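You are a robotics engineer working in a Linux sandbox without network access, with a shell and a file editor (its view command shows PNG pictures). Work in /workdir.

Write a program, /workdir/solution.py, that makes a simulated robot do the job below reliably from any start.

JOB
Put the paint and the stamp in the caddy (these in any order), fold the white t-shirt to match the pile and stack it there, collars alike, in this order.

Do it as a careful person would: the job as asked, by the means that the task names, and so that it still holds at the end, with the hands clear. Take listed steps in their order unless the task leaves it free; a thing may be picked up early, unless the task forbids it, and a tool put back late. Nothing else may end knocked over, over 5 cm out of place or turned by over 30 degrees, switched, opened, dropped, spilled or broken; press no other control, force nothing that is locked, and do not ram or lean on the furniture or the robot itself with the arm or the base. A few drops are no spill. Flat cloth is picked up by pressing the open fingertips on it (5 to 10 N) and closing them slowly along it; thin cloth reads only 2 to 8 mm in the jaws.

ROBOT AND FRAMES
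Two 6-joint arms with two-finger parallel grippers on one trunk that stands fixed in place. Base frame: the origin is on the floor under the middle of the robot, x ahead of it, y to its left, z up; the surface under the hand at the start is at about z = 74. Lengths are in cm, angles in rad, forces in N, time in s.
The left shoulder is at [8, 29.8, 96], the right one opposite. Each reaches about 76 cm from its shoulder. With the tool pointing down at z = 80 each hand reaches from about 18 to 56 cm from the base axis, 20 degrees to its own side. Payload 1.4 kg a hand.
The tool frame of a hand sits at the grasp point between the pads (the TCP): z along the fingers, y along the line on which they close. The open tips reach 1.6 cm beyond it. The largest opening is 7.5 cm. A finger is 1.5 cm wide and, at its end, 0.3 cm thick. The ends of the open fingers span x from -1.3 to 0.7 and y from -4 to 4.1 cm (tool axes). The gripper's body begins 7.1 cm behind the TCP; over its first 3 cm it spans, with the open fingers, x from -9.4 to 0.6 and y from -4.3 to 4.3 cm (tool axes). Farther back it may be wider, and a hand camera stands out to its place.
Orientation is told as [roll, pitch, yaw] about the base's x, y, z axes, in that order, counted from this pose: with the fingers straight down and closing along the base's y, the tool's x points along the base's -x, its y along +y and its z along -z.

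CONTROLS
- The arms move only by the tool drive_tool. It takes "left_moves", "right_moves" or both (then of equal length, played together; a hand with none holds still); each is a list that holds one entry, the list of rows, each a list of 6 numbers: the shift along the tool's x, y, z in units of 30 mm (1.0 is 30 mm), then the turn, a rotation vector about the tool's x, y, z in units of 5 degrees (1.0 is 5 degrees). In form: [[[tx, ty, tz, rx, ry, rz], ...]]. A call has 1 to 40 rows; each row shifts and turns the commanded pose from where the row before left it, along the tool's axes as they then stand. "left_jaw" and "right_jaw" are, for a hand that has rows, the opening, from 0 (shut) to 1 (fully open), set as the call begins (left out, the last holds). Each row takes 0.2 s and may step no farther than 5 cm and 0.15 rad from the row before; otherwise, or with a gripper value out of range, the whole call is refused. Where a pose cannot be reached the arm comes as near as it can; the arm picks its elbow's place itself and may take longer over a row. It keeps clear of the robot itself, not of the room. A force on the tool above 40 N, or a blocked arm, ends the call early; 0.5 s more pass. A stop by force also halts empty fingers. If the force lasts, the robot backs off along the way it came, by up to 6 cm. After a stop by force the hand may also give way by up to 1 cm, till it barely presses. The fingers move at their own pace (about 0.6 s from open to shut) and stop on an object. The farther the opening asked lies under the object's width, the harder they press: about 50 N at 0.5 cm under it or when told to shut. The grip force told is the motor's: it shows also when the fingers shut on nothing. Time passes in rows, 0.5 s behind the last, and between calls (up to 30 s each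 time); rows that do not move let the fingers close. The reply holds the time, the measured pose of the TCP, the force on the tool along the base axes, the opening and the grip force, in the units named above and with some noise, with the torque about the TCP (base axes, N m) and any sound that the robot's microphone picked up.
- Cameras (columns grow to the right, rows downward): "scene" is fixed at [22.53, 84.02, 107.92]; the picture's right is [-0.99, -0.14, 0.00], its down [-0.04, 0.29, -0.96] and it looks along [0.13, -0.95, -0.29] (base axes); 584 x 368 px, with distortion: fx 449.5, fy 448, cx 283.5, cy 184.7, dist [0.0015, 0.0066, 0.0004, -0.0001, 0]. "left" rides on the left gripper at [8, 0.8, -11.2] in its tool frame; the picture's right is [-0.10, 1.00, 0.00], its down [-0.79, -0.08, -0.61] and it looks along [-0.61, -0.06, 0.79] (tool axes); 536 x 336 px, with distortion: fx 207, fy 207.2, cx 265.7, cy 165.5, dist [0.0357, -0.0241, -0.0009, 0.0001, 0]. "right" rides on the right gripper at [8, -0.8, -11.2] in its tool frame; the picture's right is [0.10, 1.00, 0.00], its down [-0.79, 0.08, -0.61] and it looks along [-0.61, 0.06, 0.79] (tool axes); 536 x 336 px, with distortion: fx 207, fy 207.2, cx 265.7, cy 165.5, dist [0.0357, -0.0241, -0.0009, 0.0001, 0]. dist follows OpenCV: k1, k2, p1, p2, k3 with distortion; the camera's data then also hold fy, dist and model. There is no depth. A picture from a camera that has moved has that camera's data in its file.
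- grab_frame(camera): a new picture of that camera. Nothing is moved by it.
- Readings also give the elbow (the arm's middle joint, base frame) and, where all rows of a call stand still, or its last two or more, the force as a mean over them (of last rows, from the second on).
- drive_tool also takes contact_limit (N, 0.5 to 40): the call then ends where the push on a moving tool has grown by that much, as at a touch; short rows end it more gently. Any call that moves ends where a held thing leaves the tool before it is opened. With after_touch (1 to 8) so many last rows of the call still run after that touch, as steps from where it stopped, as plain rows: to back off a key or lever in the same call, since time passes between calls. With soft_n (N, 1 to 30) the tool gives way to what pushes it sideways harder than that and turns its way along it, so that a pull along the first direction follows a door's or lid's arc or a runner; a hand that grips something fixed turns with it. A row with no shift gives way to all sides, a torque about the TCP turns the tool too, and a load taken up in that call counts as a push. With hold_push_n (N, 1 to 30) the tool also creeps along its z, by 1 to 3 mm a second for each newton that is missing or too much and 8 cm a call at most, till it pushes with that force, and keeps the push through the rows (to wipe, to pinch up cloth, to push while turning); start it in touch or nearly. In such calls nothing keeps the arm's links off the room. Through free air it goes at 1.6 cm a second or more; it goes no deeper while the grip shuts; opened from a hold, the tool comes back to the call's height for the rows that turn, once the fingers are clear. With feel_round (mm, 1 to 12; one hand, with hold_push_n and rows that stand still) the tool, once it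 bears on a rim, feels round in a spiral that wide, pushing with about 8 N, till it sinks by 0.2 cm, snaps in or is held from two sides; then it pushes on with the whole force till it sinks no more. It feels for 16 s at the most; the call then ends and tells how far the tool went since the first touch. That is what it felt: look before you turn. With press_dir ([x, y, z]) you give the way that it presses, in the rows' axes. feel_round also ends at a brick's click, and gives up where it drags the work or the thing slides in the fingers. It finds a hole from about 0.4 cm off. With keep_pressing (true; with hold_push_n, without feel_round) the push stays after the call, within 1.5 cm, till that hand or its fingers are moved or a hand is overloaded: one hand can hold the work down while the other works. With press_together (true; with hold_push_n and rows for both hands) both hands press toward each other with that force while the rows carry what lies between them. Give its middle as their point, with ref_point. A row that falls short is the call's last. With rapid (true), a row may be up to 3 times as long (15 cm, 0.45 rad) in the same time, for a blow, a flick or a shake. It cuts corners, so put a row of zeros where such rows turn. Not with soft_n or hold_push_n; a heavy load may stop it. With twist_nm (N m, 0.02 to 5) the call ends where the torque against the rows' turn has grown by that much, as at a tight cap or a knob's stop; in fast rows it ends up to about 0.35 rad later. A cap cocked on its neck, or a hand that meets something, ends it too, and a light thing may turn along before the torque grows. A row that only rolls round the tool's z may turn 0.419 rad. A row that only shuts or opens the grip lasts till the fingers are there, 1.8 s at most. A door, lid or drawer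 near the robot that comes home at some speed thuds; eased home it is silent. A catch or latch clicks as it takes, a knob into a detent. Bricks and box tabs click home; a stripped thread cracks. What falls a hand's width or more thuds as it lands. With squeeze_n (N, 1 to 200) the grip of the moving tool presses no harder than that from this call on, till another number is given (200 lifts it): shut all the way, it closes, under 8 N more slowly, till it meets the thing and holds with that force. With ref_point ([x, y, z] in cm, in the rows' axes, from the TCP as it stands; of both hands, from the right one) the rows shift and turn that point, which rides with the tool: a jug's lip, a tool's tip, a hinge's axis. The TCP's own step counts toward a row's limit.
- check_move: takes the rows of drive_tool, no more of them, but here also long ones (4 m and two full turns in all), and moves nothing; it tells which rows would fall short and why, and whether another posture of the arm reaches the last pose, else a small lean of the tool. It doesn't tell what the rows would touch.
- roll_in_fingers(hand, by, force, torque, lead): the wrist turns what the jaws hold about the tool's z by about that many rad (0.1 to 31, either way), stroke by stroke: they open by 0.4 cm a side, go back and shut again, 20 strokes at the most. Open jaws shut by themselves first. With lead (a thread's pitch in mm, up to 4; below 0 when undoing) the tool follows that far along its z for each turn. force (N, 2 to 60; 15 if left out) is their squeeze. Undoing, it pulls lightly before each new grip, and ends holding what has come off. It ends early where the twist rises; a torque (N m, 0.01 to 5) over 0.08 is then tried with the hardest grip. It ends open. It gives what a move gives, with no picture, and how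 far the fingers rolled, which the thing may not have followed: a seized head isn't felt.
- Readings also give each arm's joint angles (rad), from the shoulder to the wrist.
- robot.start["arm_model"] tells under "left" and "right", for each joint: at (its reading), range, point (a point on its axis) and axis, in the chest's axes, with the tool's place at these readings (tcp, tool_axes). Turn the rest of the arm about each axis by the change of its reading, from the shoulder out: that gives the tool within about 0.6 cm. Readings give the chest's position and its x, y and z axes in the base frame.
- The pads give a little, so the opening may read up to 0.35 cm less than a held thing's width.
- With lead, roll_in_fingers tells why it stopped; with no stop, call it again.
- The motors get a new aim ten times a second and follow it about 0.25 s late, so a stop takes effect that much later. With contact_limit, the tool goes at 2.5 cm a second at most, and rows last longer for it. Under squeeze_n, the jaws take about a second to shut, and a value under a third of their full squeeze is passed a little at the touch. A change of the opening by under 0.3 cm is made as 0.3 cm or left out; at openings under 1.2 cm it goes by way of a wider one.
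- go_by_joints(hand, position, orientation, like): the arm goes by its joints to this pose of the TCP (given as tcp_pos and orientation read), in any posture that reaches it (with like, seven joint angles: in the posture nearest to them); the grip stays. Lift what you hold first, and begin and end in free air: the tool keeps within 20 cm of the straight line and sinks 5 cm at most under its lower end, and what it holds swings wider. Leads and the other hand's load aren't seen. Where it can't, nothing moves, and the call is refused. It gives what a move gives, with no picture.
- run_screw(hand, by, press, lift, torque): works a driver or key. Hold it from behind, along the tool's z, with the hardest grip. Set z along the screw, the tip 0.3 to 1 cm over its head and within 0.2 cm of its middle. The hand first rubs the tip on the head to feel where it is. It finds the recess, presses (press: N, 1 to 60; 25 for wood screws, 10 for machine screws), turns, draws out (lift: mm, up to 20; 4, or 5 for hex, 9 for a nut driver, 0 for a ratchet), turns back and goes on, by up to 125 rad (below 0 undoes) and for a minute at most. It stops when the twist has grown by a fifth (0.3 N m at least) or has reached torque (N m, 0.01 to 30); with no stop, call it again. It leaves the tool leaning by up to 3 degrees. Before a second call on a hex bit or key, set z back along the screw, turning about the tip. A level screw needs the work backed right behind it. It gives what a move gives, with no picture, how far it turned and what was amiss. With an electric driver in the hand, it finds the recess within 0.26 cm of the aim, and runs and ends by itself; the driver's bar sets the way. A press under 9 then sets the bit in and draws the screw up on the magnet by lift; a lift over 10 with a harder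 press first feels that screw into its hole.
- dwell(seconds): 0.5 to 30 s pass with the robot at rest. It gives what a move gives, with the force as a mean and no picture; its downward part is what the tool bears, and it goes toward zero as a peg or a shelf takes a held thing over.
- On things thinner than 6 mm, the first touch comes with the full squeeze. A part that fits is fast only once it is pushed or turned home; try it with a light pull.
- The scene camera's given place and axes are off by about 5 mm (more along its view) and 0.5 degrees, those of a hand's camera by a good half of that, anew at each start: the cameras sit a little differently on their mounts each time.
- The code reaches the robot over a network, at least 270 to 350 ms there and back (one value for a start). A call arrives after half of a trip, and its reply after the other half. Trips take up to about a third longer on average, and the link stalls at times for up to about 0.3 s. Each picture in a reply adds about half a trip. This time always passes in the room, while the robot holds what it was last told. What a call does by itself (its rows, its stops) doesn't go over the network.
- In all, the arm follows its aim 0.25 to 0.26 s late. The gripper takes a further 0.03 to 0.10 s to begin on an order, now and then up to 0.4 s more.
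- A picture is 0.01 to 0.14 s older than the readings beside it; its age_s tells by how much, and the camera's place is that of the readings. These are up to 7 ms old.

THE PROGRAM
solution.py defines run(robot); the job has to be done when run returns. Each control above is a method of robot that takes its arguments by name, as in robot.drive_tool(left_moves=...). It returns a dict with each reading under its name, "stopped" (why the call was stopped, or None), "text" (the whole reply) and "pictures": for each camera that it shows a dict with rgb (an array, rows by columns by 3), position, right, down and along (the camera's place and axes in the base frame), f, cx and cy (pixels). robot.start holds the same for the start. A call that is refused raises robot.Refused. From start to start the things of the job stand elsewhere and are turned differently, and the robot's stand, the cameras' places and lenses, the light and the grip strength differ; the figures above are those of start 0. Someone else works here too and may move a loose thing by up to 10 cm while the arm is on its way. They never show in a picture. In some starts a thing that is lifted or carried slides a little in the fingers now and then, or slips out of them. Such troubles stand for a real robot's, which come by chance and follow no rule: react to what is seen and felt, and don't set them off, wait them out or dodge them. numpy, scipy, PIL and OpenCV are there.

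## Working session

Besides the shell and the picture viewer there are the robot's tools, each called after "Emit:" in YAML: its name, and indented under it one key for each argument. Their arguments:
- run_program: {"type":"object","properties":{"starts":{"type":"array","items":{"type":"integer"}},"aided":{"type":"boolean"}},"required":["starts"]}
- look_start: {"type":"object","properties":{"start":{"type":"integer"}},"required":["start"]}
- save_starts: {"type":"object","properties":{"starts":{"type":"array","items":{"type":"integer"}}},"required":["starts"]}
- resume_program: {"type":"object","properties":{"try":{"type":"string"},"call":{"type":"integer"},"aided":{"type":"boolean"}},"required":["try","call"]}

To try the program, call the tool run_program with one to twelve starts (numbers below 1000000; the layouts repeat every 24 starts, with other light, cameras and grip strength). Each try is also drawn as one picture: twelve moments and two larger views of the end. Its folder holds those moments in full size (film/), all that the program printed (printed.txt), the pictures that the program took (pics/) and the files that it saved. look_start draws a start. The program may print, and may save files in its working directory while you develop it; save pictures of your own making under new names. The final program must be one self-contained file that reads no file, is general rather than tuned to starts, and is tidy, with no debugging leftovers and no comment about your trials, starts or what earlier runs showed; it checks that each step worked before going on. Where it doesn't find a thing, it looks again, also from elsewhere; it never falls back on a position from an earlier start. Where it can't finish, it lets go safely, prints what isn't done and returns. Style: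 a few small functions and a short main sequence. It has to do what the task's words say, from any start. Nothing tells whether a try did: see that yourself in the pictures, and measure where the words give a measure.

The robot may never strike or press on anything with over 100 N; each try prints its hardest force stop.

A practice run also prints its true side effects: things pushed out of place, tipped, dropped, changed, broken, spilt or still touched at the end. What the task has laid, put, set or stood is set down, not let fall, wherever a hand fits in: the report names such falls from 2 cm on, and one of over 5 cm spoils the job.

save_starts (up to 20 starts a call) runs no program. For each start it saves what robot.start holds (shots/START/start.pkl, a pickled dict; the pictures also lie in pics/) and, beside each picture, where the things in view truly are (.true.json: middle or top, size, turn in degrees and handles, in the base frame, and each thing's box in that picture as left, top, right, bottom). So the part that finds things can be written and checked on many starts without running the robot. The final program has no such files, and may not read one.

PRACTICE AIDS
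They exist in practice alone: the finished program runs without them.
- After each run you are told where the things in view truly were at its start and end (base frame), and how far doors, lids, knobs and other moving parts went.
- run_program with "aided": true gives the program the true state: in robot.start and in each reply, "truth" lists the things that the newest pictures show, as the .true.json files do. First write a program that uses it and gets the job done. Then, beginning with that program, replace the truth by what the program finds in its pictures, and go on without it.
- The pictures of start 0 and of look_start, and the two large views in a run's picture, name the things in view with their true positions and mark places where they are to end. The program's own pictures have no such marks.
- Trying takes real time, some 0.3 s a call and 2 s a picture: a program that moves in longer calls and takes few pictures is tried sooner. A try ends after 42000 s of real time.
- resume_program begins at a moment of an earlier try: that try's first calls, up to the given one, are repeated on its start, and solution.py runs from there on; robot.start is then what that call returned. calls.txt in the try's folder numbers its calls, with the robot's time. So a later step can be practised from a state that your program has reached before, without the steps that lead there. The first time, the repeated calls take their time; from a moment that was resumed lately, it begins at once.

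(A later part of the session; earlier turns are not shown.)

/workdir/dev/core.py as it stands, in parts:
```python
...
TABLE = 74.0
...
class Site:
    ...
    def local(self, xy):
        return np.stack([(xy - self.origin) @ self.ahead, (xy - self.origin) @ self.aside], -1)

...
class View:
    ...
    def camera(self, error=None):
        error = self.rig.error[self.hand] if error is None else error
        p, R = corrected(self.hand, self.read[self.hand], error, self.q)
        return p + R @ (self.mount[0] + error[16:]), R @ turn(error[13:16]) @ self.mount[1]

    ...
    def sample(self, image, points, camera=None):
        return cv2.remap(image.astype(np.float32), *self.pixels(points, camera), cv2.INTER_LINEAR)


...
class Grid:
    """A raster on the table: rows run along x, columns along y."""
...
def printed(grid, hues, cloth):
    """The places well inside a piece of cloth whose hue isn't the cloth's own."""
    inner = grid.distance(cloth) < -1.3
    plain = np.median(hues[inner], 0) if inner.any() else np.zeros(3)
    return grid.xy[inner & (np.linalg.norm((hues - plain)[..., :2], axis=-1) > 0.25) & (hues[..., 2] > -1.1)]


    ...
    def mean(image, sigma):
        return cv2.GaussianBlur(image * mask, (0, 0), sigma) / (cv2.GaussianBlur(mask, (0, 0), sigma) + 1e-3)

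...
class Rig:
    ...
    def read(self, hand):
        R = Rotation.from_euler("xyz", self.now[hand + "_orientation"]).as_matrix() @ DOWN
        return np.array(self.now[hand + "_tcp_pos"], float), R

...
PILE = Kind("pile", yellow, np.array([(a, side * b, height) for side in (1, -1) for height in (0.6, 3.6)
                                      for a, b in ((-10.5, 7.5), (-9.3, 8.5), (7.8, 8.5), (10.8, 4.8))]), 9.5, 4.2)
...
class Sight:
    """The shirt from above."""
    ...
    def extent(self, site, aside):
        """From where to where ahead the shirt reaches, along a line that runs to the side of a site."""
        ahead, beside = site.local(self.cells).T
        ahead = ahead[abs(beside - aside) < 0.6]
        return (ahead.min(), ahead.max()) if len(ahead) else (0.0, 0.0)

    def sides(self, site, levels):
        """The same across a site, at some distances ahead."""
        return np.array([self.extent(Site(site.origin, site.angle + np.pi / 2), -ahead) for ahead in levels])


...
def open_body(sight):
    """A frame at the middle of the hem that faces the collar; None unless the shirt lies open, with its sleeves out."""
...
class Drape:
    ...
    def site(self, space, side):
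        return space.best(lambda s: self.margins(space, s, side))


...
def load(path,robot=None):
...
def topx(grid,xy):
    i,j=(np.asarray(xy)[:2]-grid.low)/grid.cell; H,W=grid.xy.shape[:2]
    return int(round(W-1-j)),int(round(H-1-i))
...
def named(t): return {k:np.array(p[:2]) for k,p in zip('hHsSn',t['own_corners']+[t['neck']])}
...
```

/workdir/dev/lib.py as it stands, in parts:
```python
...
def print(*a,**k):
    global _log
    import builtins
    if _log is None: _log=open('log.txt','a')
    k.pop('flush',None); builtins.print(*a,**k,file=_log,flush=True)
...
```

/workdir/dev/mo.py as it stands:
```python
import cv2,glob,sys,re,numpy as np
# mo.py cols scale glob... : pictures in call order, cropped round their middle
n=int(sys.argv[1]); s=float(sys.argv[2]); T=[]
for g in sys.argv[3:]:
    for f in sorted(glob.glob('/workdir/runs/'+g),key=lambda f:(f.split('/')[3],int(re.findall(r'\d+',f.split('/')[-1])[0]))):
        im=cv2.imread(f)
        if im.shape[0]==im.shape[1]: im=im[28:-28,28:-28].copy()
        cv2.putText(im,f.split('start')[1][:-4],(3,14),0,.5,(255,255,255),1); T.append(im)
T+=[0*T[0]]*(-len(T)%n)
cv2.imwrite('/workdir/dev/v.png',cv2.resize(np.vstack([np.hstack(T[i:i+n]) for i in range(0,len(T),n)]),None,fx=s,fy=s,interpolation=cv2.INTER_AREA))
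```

View /workdir/dev/v.png

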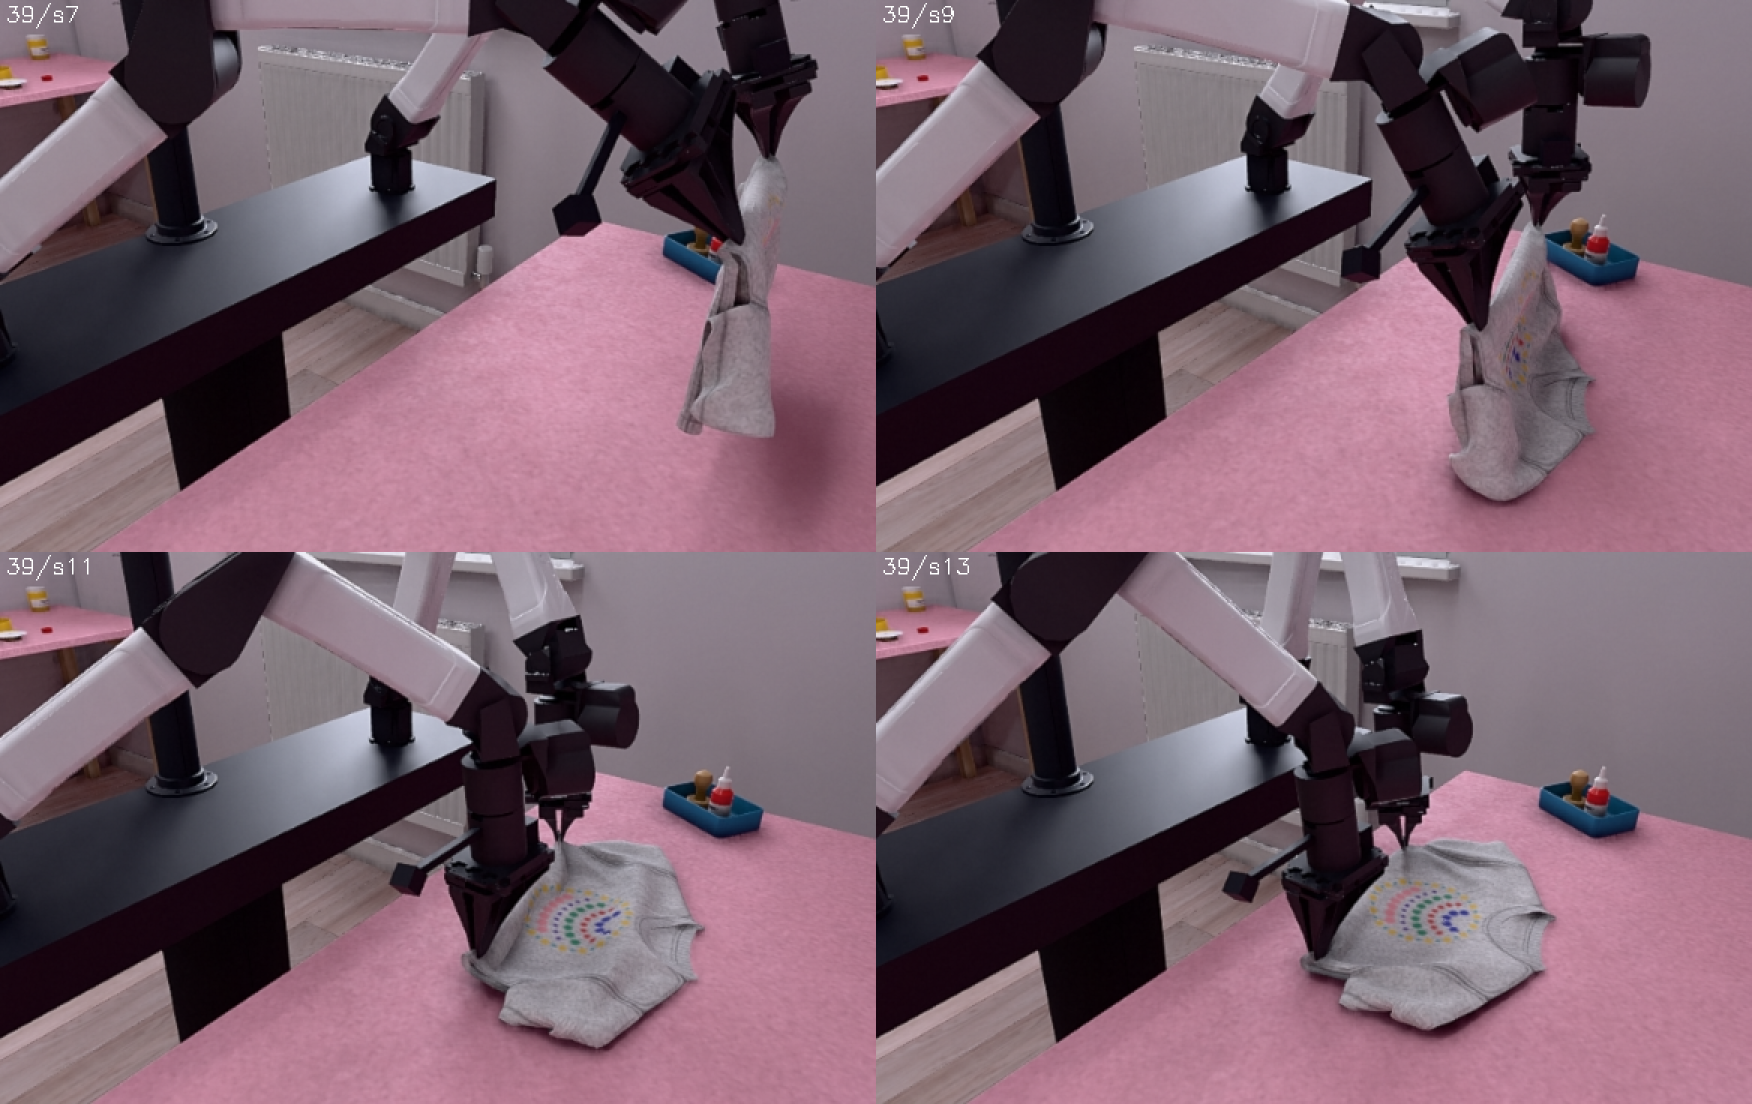

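```bash
cd /workdir/dev; echo '[{"from":"032_start39/o252","g":{"CREASE":21.7},"path":[[-37,24],[-24,18],[-6,3.5],[0,1]],"cuts":[[1,2],[2,9]],"on":1}]' > queue.json
```

```text
(no output)
```

Emit:
resume_program:
  try: "032_start39"
  call: 252
  aided: true

```text
start 39: the program ran to its end; ended at 620 s after 49 calls; force stops 0; side effects: tee pile was pushed out of place; paint caddy was pushed out of place; picture: runs/034_start39/film.png
truly, at the start (base frame, cm): paint middle [37.4, 14.3, 78.7], turned -74.0 degrees; caddy top [48.8, 20.9, 74.4], turned -167.0 degrees; stamp middle [27.7, 6.9, 77.1], turned 59.0 degrees; white t-shirt middle [44.1, -11.9, 76.2], its own corners (two of the hem, then the upper outer ends) [[38.6, -12.8, 74.3], [44.6, -11.5, 74.2], [45.5, -18.8, 74.1], [43.1, 0.3, 74.2]], the middle of its top edge [49.5, -9.8, 74.2], 22% lying open; caddy middle [48.8, 20.9, 75.7], turned -167.0 degrees
truly, at the end (base frame, cm): paint middle [48.9, 54.3, 79.1], turned -45.0 degrees; stamp middle [44.5, 59.3, 77.5], turned 146.0 degrees; white t-shirt middle [41.2, -13.2, 79.4], its own corners (two of the hem, then the upper outer ends) [[47.4, -11.2, 78.3], [49.0, -12.7, 78.4], [44.3, -10.8, 79.5], [40.4, -15.0, 78.3]], the middle of its top edge [53.4, -8.5, 78.3], 32% lying open; folded yellow t-shirt middle [43.7, -12.1, 77.1], turned -68.0 degrees; folded yellow t-shirt middle [44.8, -12.9, 75.0], turned -70.0 degrees; caddy middle [47.0, 57.1, 75.7], turned -120.0 degrees
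```

```bash
cd /workdir/runs/034_start39; cut -c1-220 log.txt | grep -v "see_shirt\|look_at"; ls; cd /workdir/dev; python3 mo.py 3 1.0 '034_start39/s*.png'; cp v.png v1.png;  python3 mo.py 3 1.5 '034_start39/[hk]*.png'
```

```text
PARAMS {'from': '032_start39/o252', 'g': {'CREASE': 21.7}, 'path': [[-37, 24], [-24, 18], [-6, 3.5], [0, 1]], 'cuts': [[1, 2], [2, 9]], 'on': 1}
PLAN side -1 held -1 collar 1 pile [ 44. -12.] crease [26. 18.] 3.141592653589793 [np.float64(4.394570617675112), np.float64(3.183697060562551), np.float64(3.9063713001380487), np.float64(-0.40275001525878906), np.int64(
#1 t=512.6 w=6 pinch/press_on/travel | l [59.73  8.98 79.7 ] F[0.0, 0.6, 1.5] o3.58 g0.0 | r [ 59.84 -21.26  79.59] F[0.3, -1.3, 0.1] o3.6 g0.0
#2 t=513.7 w=7 pinch/press_on/move | l [59.56  9.08 77.52] F[3.2, -1.2, -0.3] o3.58 g0.1 | r [ 59.75 -21.29  77.81] F[4.5, 0.3, 0.7] o3.6 g0.1
#3 t=515.6 w=18 pinch/press_on | l [59.38  8.89 75.87] F[0.8, 0.6, 7.0] o3.58 g0.1 | r [ 59.66 -21.18  75.51] F[-5.1, -1.1, 6.9] o3.6 g0.0
#4 t=521.4 w=69 pinch/grip | l [59.15  8.61 75.82] F[-3.2, 1.0, 7.0] o0.36 g7.7 | r [ 59.53 -21.17  75.49] F[-1.9, -0.7, 5.9] o0.46 g6.3
#5 t=523.3 w=84 pinch/move | l [59.02  8.84 77.42] F[8.4, -1.9, -2.4] o0.36 g6.7 | r [ 59.44 -21.4   77.26] F[-0.7, 0.3, -1.7] o0.43 g6.2
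#6 t=526.6 w=106 lift_line/sweep/move | l [58.64  9.01 99.67] F[0.0, -0.8, -1.5] o0.34 g6.4 | r [ 59.27 -21.44  99.93] F[-1.2, -1.0, -0.2] o0.26 g52.3
#7 t=530.1 w=132 lay/sweep/move | l [61.84 32.8  98.96] F[1.7, -0.3, 0.1] o0.34 g5.9 | r [61.74  2.38 99.12] F[-2.8, -2.4, -1.1] o0.26 g52.4
FILM ([[60.2, 31.4, 76.2], [62.3, 2.1, 78.8], [60.8, 0.2, 83.2], [61.6, 35.6, 84.5]], [64.6, 17.8, 77.2], 99.0)
#9 t=533.0 w=154 lay/sweep/move | l [49.69 32.84 93.55] F[-7.5, -0.6, -2.3] o0.34 g5.6 | r [49.53  2.43 93.37] F[7.5, 4.8, 2.4] o0.26 g52.4
FILM ([[54.4, 32.8, 74.2], [53.4, 2.6, 74.1], [47.5, -0.1, 76.7], [48.2, 35.4, 78.7]], [57.7, 18.4, 74.2], 92.5)
#11 t=537.3 w=185 lay/sweep/move | l [26.23 32.95 76.64] F[2.3, 0.1, 2.1] o0.36 g6.1 | r [26.63  3.36 77.02] F[2.9, 2.0, 1.3] o0.26 g51.8
FILM ([[46.5, 33.4, 74.2], [44.7, 2.9, 74.5], [38.1, 0.0, 74.1], [38.5, 35.1, 74.1]], [47.5, 18.9, 74.2], 76.9)
#13 t=543.6 w=231 let_go/grip | l [26.07 32.95 76.64] F[0.9, -0.3, 0.0] o2.45 g0.0 | r [26.44  3.22 76.91] F[0.8, 0.4, 0.0] o2.35 g0.0
#14 t=545.0 w=238 let_go/move | l [25.74 32.85 84.65] F[-0.2, 1.4, -1.3] o2.45 g0.0 | r [26.49  3.08 84.46] F[-0.7, -2.5, -1.0] o2.35 g0.0
HALVED [25.41 17.59] 3.1599389493610537 depths [21.96 21.35 21.47] edges [-16.14  16.14] print 567 [-8.05 -0.24] area 764.9375
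TRUTH h20 [[46.5, 33.4, 74.2], [44.8, 2.8, 74.2], [38.2, 0.0, 74.1], [38.5, 35.1, 74.1]] [47.5, 18.9, 74.2] 0.51 76.8 area 764.9375 {}
plan_slide (np.float64(0.34), 'right', array([ 53.07, -46.13,  79.87]), array([ 0.17,  0.1 , -0.98]), array([41.91, -6.82, 79.87]), array([41.91, -6.82, 79.87]))
#21 t=557.4 w=251 drag_pile/press_on/travel | l [ 29.67  34.3  100.11] F[1.4, 0.5, 0.4] o7.49 g0.1 | r [ 52.99 -46.3   83.84] F[0.6, -0.9, 0.2] o0.0 g40.1
#22 t=558.4 w=251 drag_pile/press_on/move | r [ 52.97 -46.18  82.08] F[-0.6, -0.3, 1.2] o0.0 g40.5
#23 t=560.2 w=253 drag_pile/press_on | r [ 52.7  -45.94  79.09] F[3.1, -1.6, 1.1] o0.0 g40.5
#24 t=568.3 w=269 drag_pile | r [41.57 -7.87 79.38] F[-0.7, -1.1, 4.8] o0.0 g40.0
#25 t=569.3 w=271 drag_pile/let_go/grip | r [41.56 -7.87 79.38] F[-0.6, -2.1, 4.3] o0.0 g39.7
#26 t=570.7 w=273 drag_pile/let_go/move | r [41.3  -7.66 86.14] F[-1.8, -1.1, -1.9] o0.0 g39.9
see_again (array([ 43.31, -12.27]), 24, np.float64(0.4199466411101432)) TRUE [([43.7, -12.1, 77.1], 22.0), ([44.8, -12.9, 75.0], 20.0)]
fold pinch 0.14778168209929332
#31 t=582.2 w=284 fold_onto_pile/pinch/press_on/travel | l [46.21 11.11 79.64] F[0.0, -0.1, 1.4] o4.61 g0.1 | r [26.55 10.17 79.39] F[0.7, 0.2, 0.6] o4.61 g0.1
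#32 t=583.3 w=285 fold_onto_pile/pinch/press_on/move | l [46.05 11.31 77.92] F[-2.1, 1.4, 0.7] o4.61 g0.0 | r [26.36  9.79 77.83] F[0.5, 1.8, 0.9] o4.61 g0.1
#33 t=585.1 w=293 fold_onto_pile/pinch/press_on | l [45.97 11.25 76.15] F[-1.1, 0.9, 7.4] o4.61 g0.0 | r [26.37  9.77 76.28] F[-2.8, -2.3, 9.3] o4.58 g0.0
#34 t=586.7 w=306 fold_onto_pile/pinch/grip | l [44.91 11.39 76.12] F[-3.0, 1.3, 8.2] o0.36 g52.0 | r [27.35 10.02 76.33] F[0.9, -1.1, 7.0] o0.36 g52.2
#35 t=588.4 w=320 fold_onto_pile/pinch/move | l [44.61 11.43 77.44] F[4.7, -1.6, -2.1] o0.34 g52.0 | r [27.34  9.89 77.9 ] F[4.1, 3.3, -1.7] o0.36 g52.1
#36 t=592.6 w=358 fold_onto_pile/lift_line/sweep/move | l [ 43.6   11.45 112.08] F[-8.3, 4.3, -4.9] o0.34 g52.0 | r [ 27.     8.27 111.96] F[4.5, 2.2, 2.1] o0.36 g52.4
#37 t=597.5 w=399 fold_onto_pile/lay/sweep/move | l [ 51.75 -13.44 111.21] F[-4.2, 1.0, -1.3] o0.34 g52.3 | r [ 36.87 -22.   112.05] F[2.4, 2.2, 0.8] o0.36 g52.0
FILM ([[50.7, -19.6, 87.8], [51.4, -17.6, 104.1], [49.2, -22.0, 100.0], [41.2, -14.6, 80.5]], [53.4, -12.7, 103.8], 113.0)
#39 t=601.8 w=436 fold_onto_pile/lay/sweep/move | l [44.84  4.06 90.33] F[2.3, -4.2, 0.8] o0.31 g51.4 | r [29.   -3.55 90.59] F[-0.1, -3.4, -1.6] o0.36 g51.9
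FILM ([[47.4, -10.1, 78.5], [43.6, 0.7, 80.6], [41.6, -7.3, 78.8], [40.4, -14.9, 78.5]], [46.5, 5.7, 83.8], 91.0)
#41 t=605.5 w=477 fold_onto_pile/lay/sweep/move | l [ 53.05 -14.74  81.09] F[-1.1, -3.0, 2.3] o0.31 g52.8 | r [ 37.77 -22.61  81.67] F[-0.3, 1.0, 0.8] o0.36 g51.8
FILM ([[47.5, -11.2, 78.3], [49.3, -12.8, 78.4], [44.5, -10.9, 79.7], [40.4, -15.0, 78.3]], [53.5, -8.8, 78.6], 82.7)
#43 t=607.2 w=498 fold_onto_pile/let_go/grip | l [ 53.84 -14.09  81.17] F[-1.6, 1.5, 0.8] o2.64 g0.3 | r [ 36.89 -23.12  81.28] F[0.9, 0.6, 1.5] o2.57 g0.3
#44 t=608.7 w=510 fold_onto_pile/let_go/move | l [ 54.03 -14.17  88.7 ] F[-7.2, 6.3, -2.2] o2.62 g0.1 | r [ 36.36 -23.39  88.96] F[-1.2, 0.0, -2.1] o2.57 g0.2
PACKET [-11.97 -10.82] [ 9.55 10.52] out [0.67 0.23] [0.7  0.64] print 640 [-3.25 -0.6 ] area 434.4375 pile [ 43.31 -12.27] 0.4227795159622446
TRUTH k48 [[47.4, -11.2, 78.3], [49.0, -12.7, 78.4], [44.3, -10.8, 79.5], [40.4, -15.0, 78.3]] [53.4, -8.5, 78.3] 0.32 82.1 area 434.4375 {}
FILM ([[47.4, -11.2, 78.3], [49.0, -12.7, 78.4], [44.3, -10.8, 79.5], [40.4, -15.0, 78.3]], [53.4, -8.5, 78.3], 82.1)
calls.txt
d30.pkl
film
film.png
h20.pkl
h20.png
k48.pkl
k48.png
log.txt
pics
printed.txt
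s11.png
s37.png
s39.png
s41.png
s48.png
s7.png
s9.png
solution.py
v
```

View /workdir/dev/v1.png

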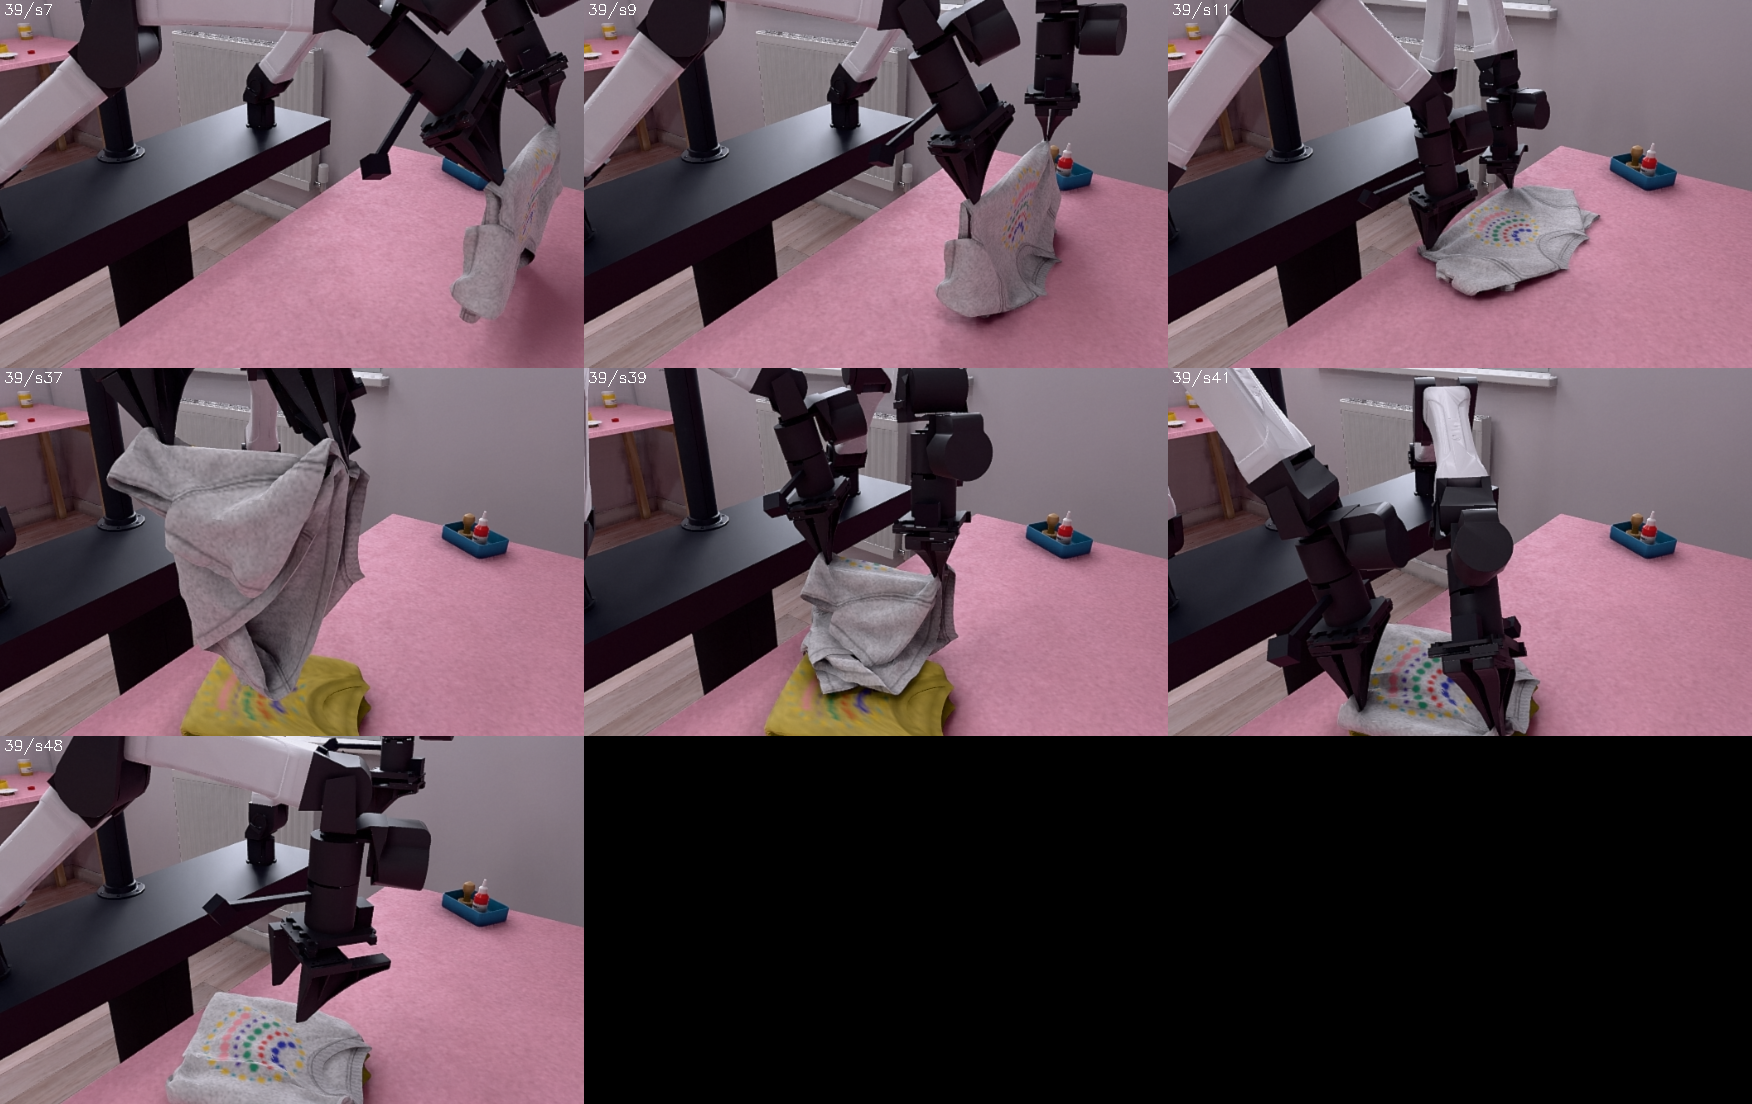

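View /workdir/runs/034_start39/film.png

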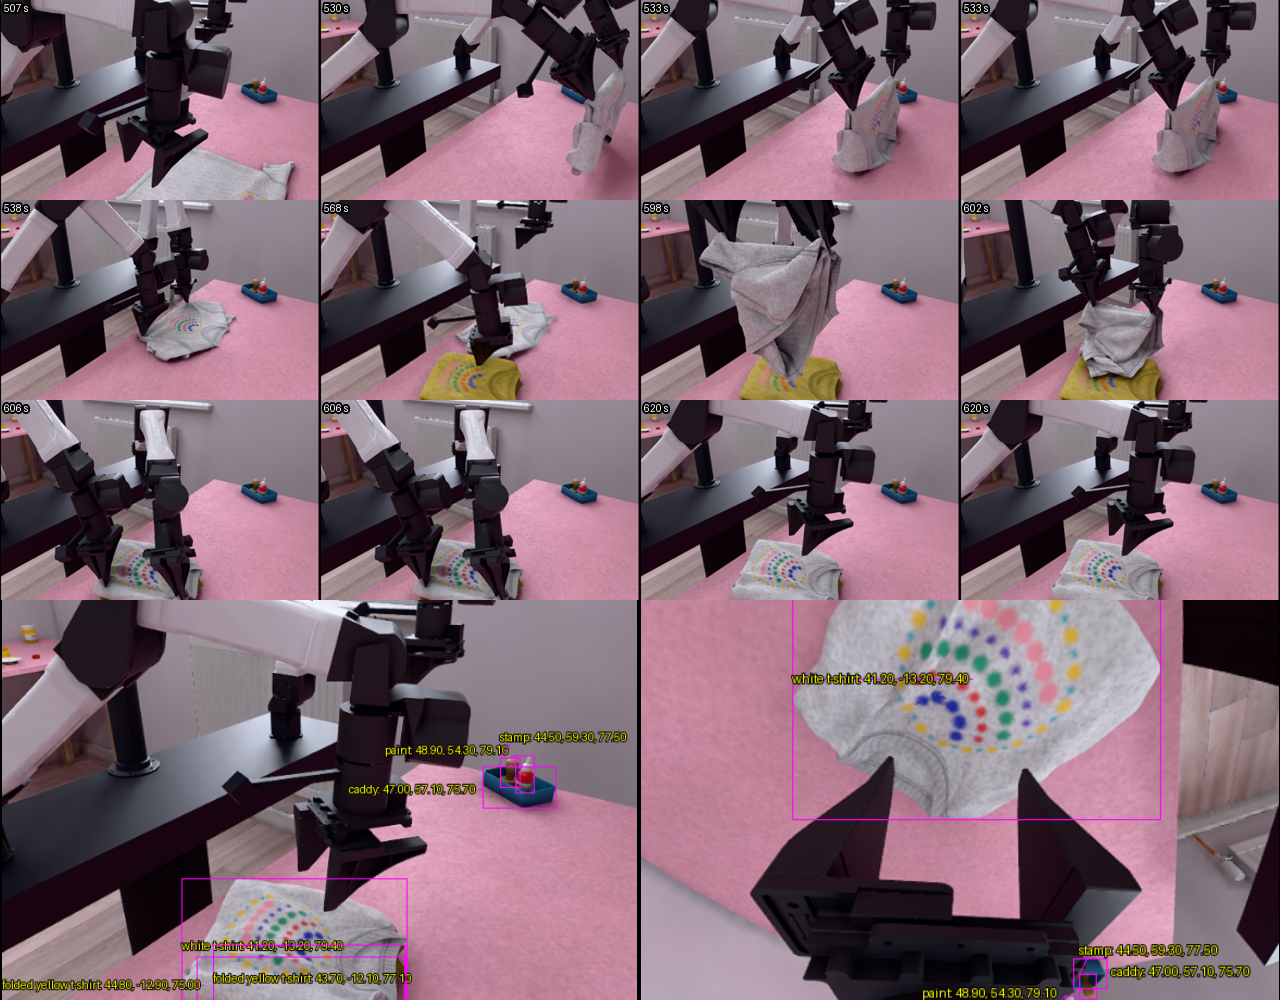

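View /workdir/dev/v.png

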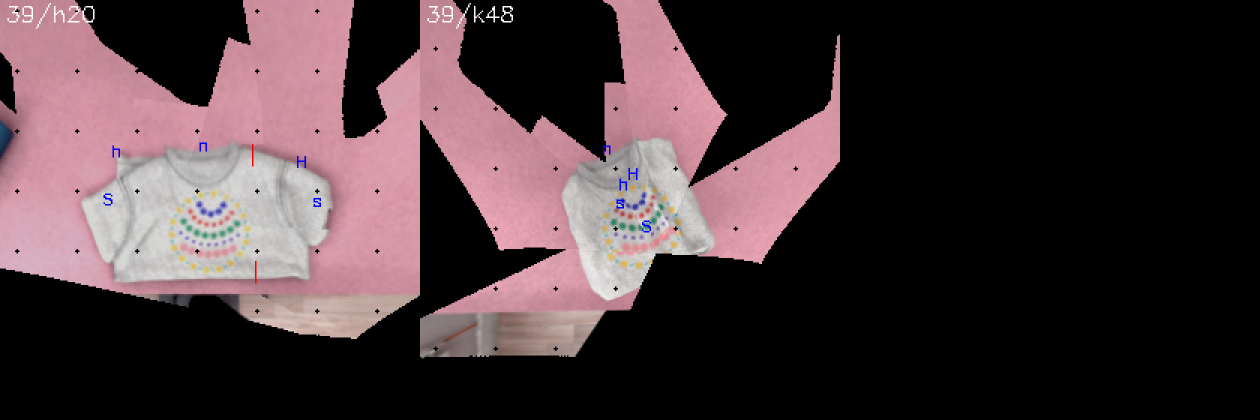

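```bash
cd /workdir/dev; python3 - <<'E'
exec(open('core.py').read())
rig,views,t=load('../runs/034_start39/k48.pkl')
print(t)
ims=[np.asarray(v.lens['rgb'])[:,:,::-1] for v in views]
pile=rig.things[PILE]
out=[]
for v in views:
    g=Grid((-18,-18),(18,18),0.07); pts=np.dstack([pile.site(g.xy[...,:1],g.xy[...,1:]),np.full(g.xy.shape[:2],TABLE+5.7)])
    im=v.sample(np.asarray(v.lens['rgb'],np.float32),pts)[::-1,::-1,::-1].astype('u1').copy()
    for a,b in((11.1,9.15),(13.6,11.65)): cv2.rectangle(im,topx(g,(a,b)),topx(g,(-a,-b)),(0,200,0),1)
    out.append(im); print(v.camera()[0])
W=max(sum(i.shape[1] for i in ims),sum(i.shape[1] for i in out))
pad=lambda a:np.pad(a,((0,0),(0,W-a.shape[1]),(0,0)))
cv2.imwrite('v.png',np.vstack([pad(np.hstack(ims)),pad(np.hstack(out))]))
E
python3 - <<'E'
import json,glob
f=sorted(glob.glob('/workdir/shots/0/*.true.json')+glob.glob('/workdir/shots/0/*/*.true.json'))
for t in json.load(open(f[-1])) if isinstance(json.load(open(f[-1])),list) else json.load(open(f[-1])).values(): print(t)
E
```

```text
{'name': 'white t-shirt', 'centre': [41.2, -13.2, 79.4], 'corners': [[28.9, -7.2, 78.0], [37.4, -25.5, 78.9], [55.1, -19.3, 79.5], [47.3, -0.8, 78.3]], 'top_z': 82.1, 'own_corners': [[47.4, -11.2, 78.3], [49.0, -12.7, 78.4], [44.3, -10.8, 79.5], [40.4, -15.0, 78.3]], 'lies_open': 0.32, 'neck': [53.4, -8.5, 78.3]}
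[ 37.04 -11.33 100.44]
[ 41.54 -18.6  100.5 ]
0.0
[{'name': 'paint', 'centre': [44.8, 23.9, 78.7], 'size': [3.0, 3.0, 9.4], 'yaw': 163.0, 'tilt': 0, 'foot_top_z': [74.0, 83.4], 'box': [187, 219, 208, 273]}, {'name': 'caddy', 'top': [38.0, 33.5, 74.4], 'size': [7.6, 12.0], 'yaw': -90.0}, {'name': 'stamp', 'centre': [54.6, 10.1, 77.1], 'size': [3.8, 3.8, 6.2], 'yaw': -127.0, 'tilt': 0, 'foot_top_z': [74.0, 80.2], 'box': [161, 205, 182, 241]}, {'name': 'white t-shirt', 'centre': [32.8, -11.3, 76.2], 'corners': [[21.8, -9.5, 75.5], [30.2, -20.5, 75.7], [43.9, -11.6, 75.0], [31.2, 1.4, 74.5]], 'top_z': 80.5, 'own_corners': [[27.3, -12.0, 74.3], [33.4, -10.9, 74.2], [34.0, -18.2, 74.1], [32.2, 1.0, 74.2]], 'lies_open': 0.22, 'neck': [38.3, -9.4, 74.2], 'box': [250, 171, 348, 224]}, {'name': 'caddy', 'centre': [38.0, 33.5, 75.7], 'size': [8.5, 13.0, 3.5], 'yaw': -90.0, 'tilt': 0, 'foot_top_z': [74.0, 77.5], 'box': [167, 272, 277, 334]}, {'name': 'folded yellow t-shirt', 'centre': [44.7, -33.7, 77.1], 'size': [18.9, 22.9, 2.1], 'yaw': -68.0, 'tilt': 0, 'foot_top_z': [76.1, 78.2], 'box': [223, 153, 309, 178]}, {'name': 'folded yellow t-shirt', 'centre': [45.6, -32.9, 75.0], 'size': [18.9, 22.9, 2.1], 'yaw': -71.0, 'tilt': 0, 'foot_top_z': [73.8, 76.2], 'box': [221, 167, 281, 186]}]
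```

View /workdir/dev/v.png

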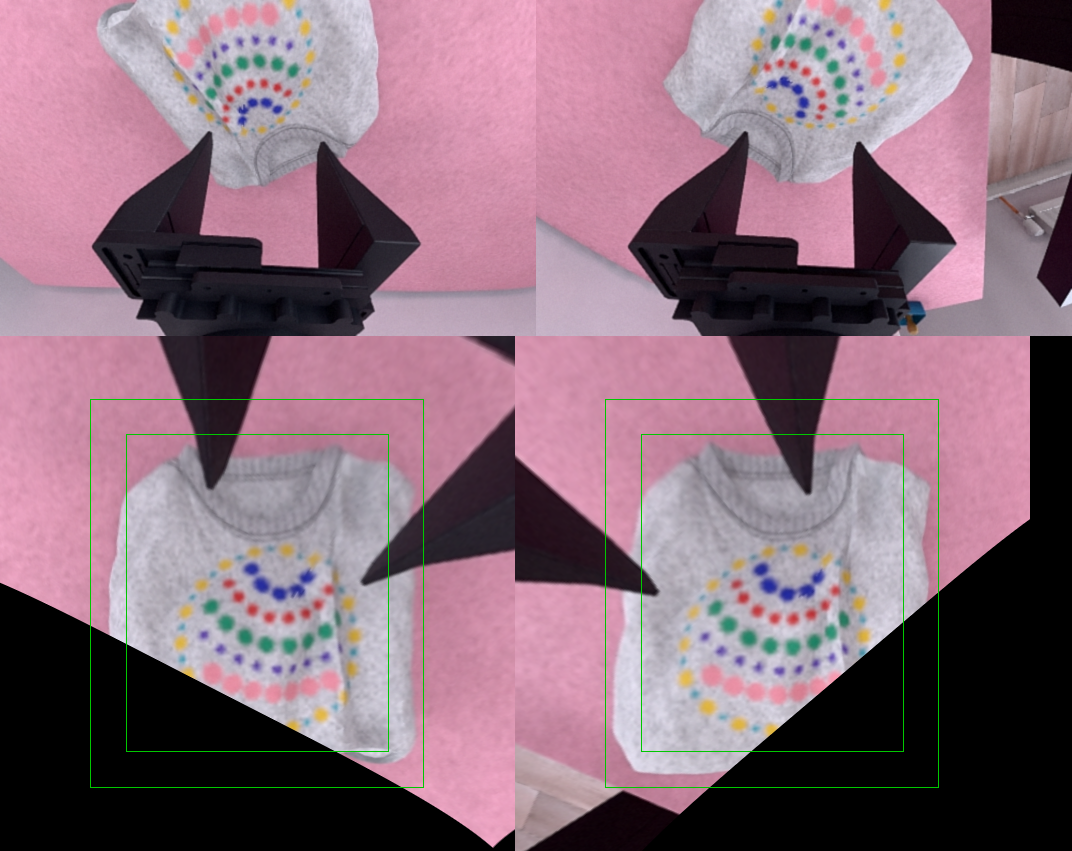

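```bash
cd /workdir/dev; cat > t27.py <<'E'
exec(open('/workdir/dev/core.py').read())
C=_pickle.load(open('sights.pkl','rb'))
for f,(low,hues,seen,mask,t) in C.items():
    s=Sight.__new__(Sight); s.grid=Grid(low,low+84,0.25); s.hues=hues.astype('f4'); s.mask=mask; s.cells=s.grid.xy[mask]; s.area=len(s.cells)/16; s.middle=s.cells.mean(0)
    if s.area<900: continue
    b=open_body(s)
    if not b: continue
    m=printed(s.grid,s.hues,s.mask); N=named(t)
    print(f[14:],len(m),len(m)>20 and np.percentile(b.local(m)[:,0],[1,3,10,50]),'top',round(s.extent(b,0)[1],1),'hem',b.local(N['h']),b.local(N['H']),[p[2] for p in t['own_corners'][:2]],'n',b.local(N['n']),'w',np.diff(s.sides(b,[21]))[0],'area',s.area)
E
python3 t27.py
```

```text
032_start26/o277.pkl 108 [22.73 22.82 23.07 24.61] top 30.1 hem [ 0.46 16.23] [  2.17 -15.97] [74.4, 74.5] n [21.42  0.92] w [30.82] area 1018.875
032_start35/o466.pkl 183 [22.32 22.55 23.02 26.54] top 29.5 hem [-1.01 14.79] [  3.8  -14.05] [74.9, 75.4] n [21.98  0.41] w [30.54] area 1041.375
032_start35/o492.pkl 358 [21.77 22.02 22.87 25.63] top 30.1 hem [-1.06 15.31] [  3.28 -13.32] [74.6, 75.2] n [20.11  0.06] w [30.71] area 1041.3125
032_start35/o516.pkl 308 [22.13 22.32 22.9  25.55] top 30.6 hem [-0.75 15.38] [  2.58 -12.99] [74.3, 75.6] n [19.51  0.04] w [31.34] area 1017.9375
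032_start38/o516.pkl 3 False top 31.8 hem [ 1.74 13.42] [ -0.05 -15.17] [74.3, 75.0] n [21.95 -0.52] w [31.26] area 1087.75
032_start38/o539.pkl 0 False top 34.0 hem [  0.13 -15.16] [-1.47 15.8 ] [75.3, 74.7] n [33.69  0.32] w [32.37] area 1146.625
032_start38/o565.pkl 39 [21.75 21.79 21.99 22.48] top 33.2 hem [ 2.17 15.14] [ -0.49 -15.34] [74.2, 75.1] n [24.51  0.57] w [31.37] area 1129.4375
032_start38/o602.pkl 0 False top 34.7 hem [  0.39 -16.55] [-0.57 15.56] [74.9, 74.7] n [34.36 -0.72] w [31.08] area 1129.0625
032_start38/o625.pkl 50 [21.65 21.68 21.9  22.51] top 33.2 hem [ 2.24 16.2 ] [  0.59 -15.76] [74.2, 75.1] n [24.66  0.59] w [31.79] area 1136.25
032_start39/o252.pkl 371 [21.77 22.03 22.84 26.1 ] top 31.6 hem [-0.57 14.49] [  0.77 -15.04] [75.2, 75.2] n [23.89 -1.29] w [31.27] area 1095.4375
032_start44/o569.pkl 22 [21.56 21.66 21.76 22.25] top 31.5 hem [ 0.17 14.44] [  1.67 -15.43] [74.4, 74.3] n [23.44  1.41] w [31.27] area 1063.25
032_start46/o337.pkl 0 False top 31.8 hem [ -1.49 -15.83] [ 1.43 15.46] [74.2, 75.1] n [22.45  2.48] w [31.1] area 1045.625
032_start46/o359.pkl 279 [21.91 22.17 22.72 25.26] top 34.2 hem [-1.24 15.54] [  0.85 -15.58] [74.6, 74.5] n [33.93 -1.23] w [36.72] area 1109.5
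013_start112/o176.pkl 418 [21.75 22.   23.42 27.25] top 33.8 hem [-1.68 15.63] [  0.28 -14.36] [74.5, 74.2] n [29.05 -0.4 ] w [31.5] area 1166.0
013_start136/o173.pkl 434 [21.5  21.76 23.03 26.24] top 37.0 hem [ 0.21 14.66] [ -0.29 -13.53] [74.5, 74.9] n [36.02  1.72] w [32.5] area 1262.4375
013_start136/o197.pkl 0 False top 40.1 hem [  2.08 -13.86] [ 2.88 14.03] [77.7, 77.0] n [41.01 -1.01] w [31.06] area 1316.75
013_start208/o163.pkl 0 False top 30.4 hem [ -0.43 -14.31] [ 0.27 15.89] [74.2, 75.2] n [21.42 -0.86] w [32.26] area 1056.5
013_start208/o190.pkl 0 False top 41.7 hem [ -0.74 -14.99] [-0.64 15.45] [74.5, 75.3] n [41.31 -0.69] w [31.81] area 1351.6875
013_start232/o176.pkl 0 False top 34.0 hem [  0.66 -14.53] [-0.72 14.88] [74.2, 74.8] n [26.81 -0.51] w [31.24] area 1138.375
013_start232/o201.pkl 0 False top 41.1 hem [ -1.26 -12.69] [-0.92 15.71] [74.9, 75.2] n [40.61 -1.11] w [31.28] area 1339.875
013_start256/o201.pkl 168 [21.11 21.26 21.61 23.85] top 30.8 hem [-0.41 16.24] [ -0.35 -14.09] [74.7, 75.2] n [25.68 -0.33] w [32.05] area 1077.625
013_start256/o225.pkl 0 False top 40.0 hem [  2.34 -13.64] [ 3.44 13.27] [77.9, 76.8] n [40.69  0.28] w [31.76] area 1357.0625
013_start280/o158.pkl 454 [21.47 21.75 23.23 26.67] top 32.9 hem [ 1.77 15.95] [ -0.57 -13.36] [74.2, 75.2] n [27.66  0.94] w [30.87] area 1109.75
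013_start280/o181.pkl 0 False top 36.3 hem [  6.5 -12.1] [ 3.1  11.93] [75.5, 75.8] n [40.31  0.01] w [34.62] area 1235.375
013_start40/o143.pkl 0 False top 34.8 hem [ -0.   -16.01] [-0.17 16.22] [74.2, 75.0] n [29.29 -0.76] w [30.84] area 1225.625
013_start64/o298.pkl 0 False top 34.0 hem [  0.14 -15.15] [ 0.34 14.64] [74.2, 75.2] n [27.75 -1.57] w [30.35] area 1103.125
013_start64/o325.pkl 0 False top 40.6 hem [ -1.6  -16.18] [-0.96 11.33] [74.4, 74.6] n [40.2  -0.83] w [31.26] area 1322.8125
013_start88/o221.pkl 0 False top 32.3 hem [ -0.47 -13.88] [ 1.45 15.15] [74.2, 74.8] n [23.96 -0.86] w [31.52] area 1118.9375
013_start88/o249.pkl 0 False top 40.5 hem [ -1.29 -14.69] [ 1.03 12.11] [74.2, 75.9] n [40.08 -0.61] w [31.64] area 1326.6875
```

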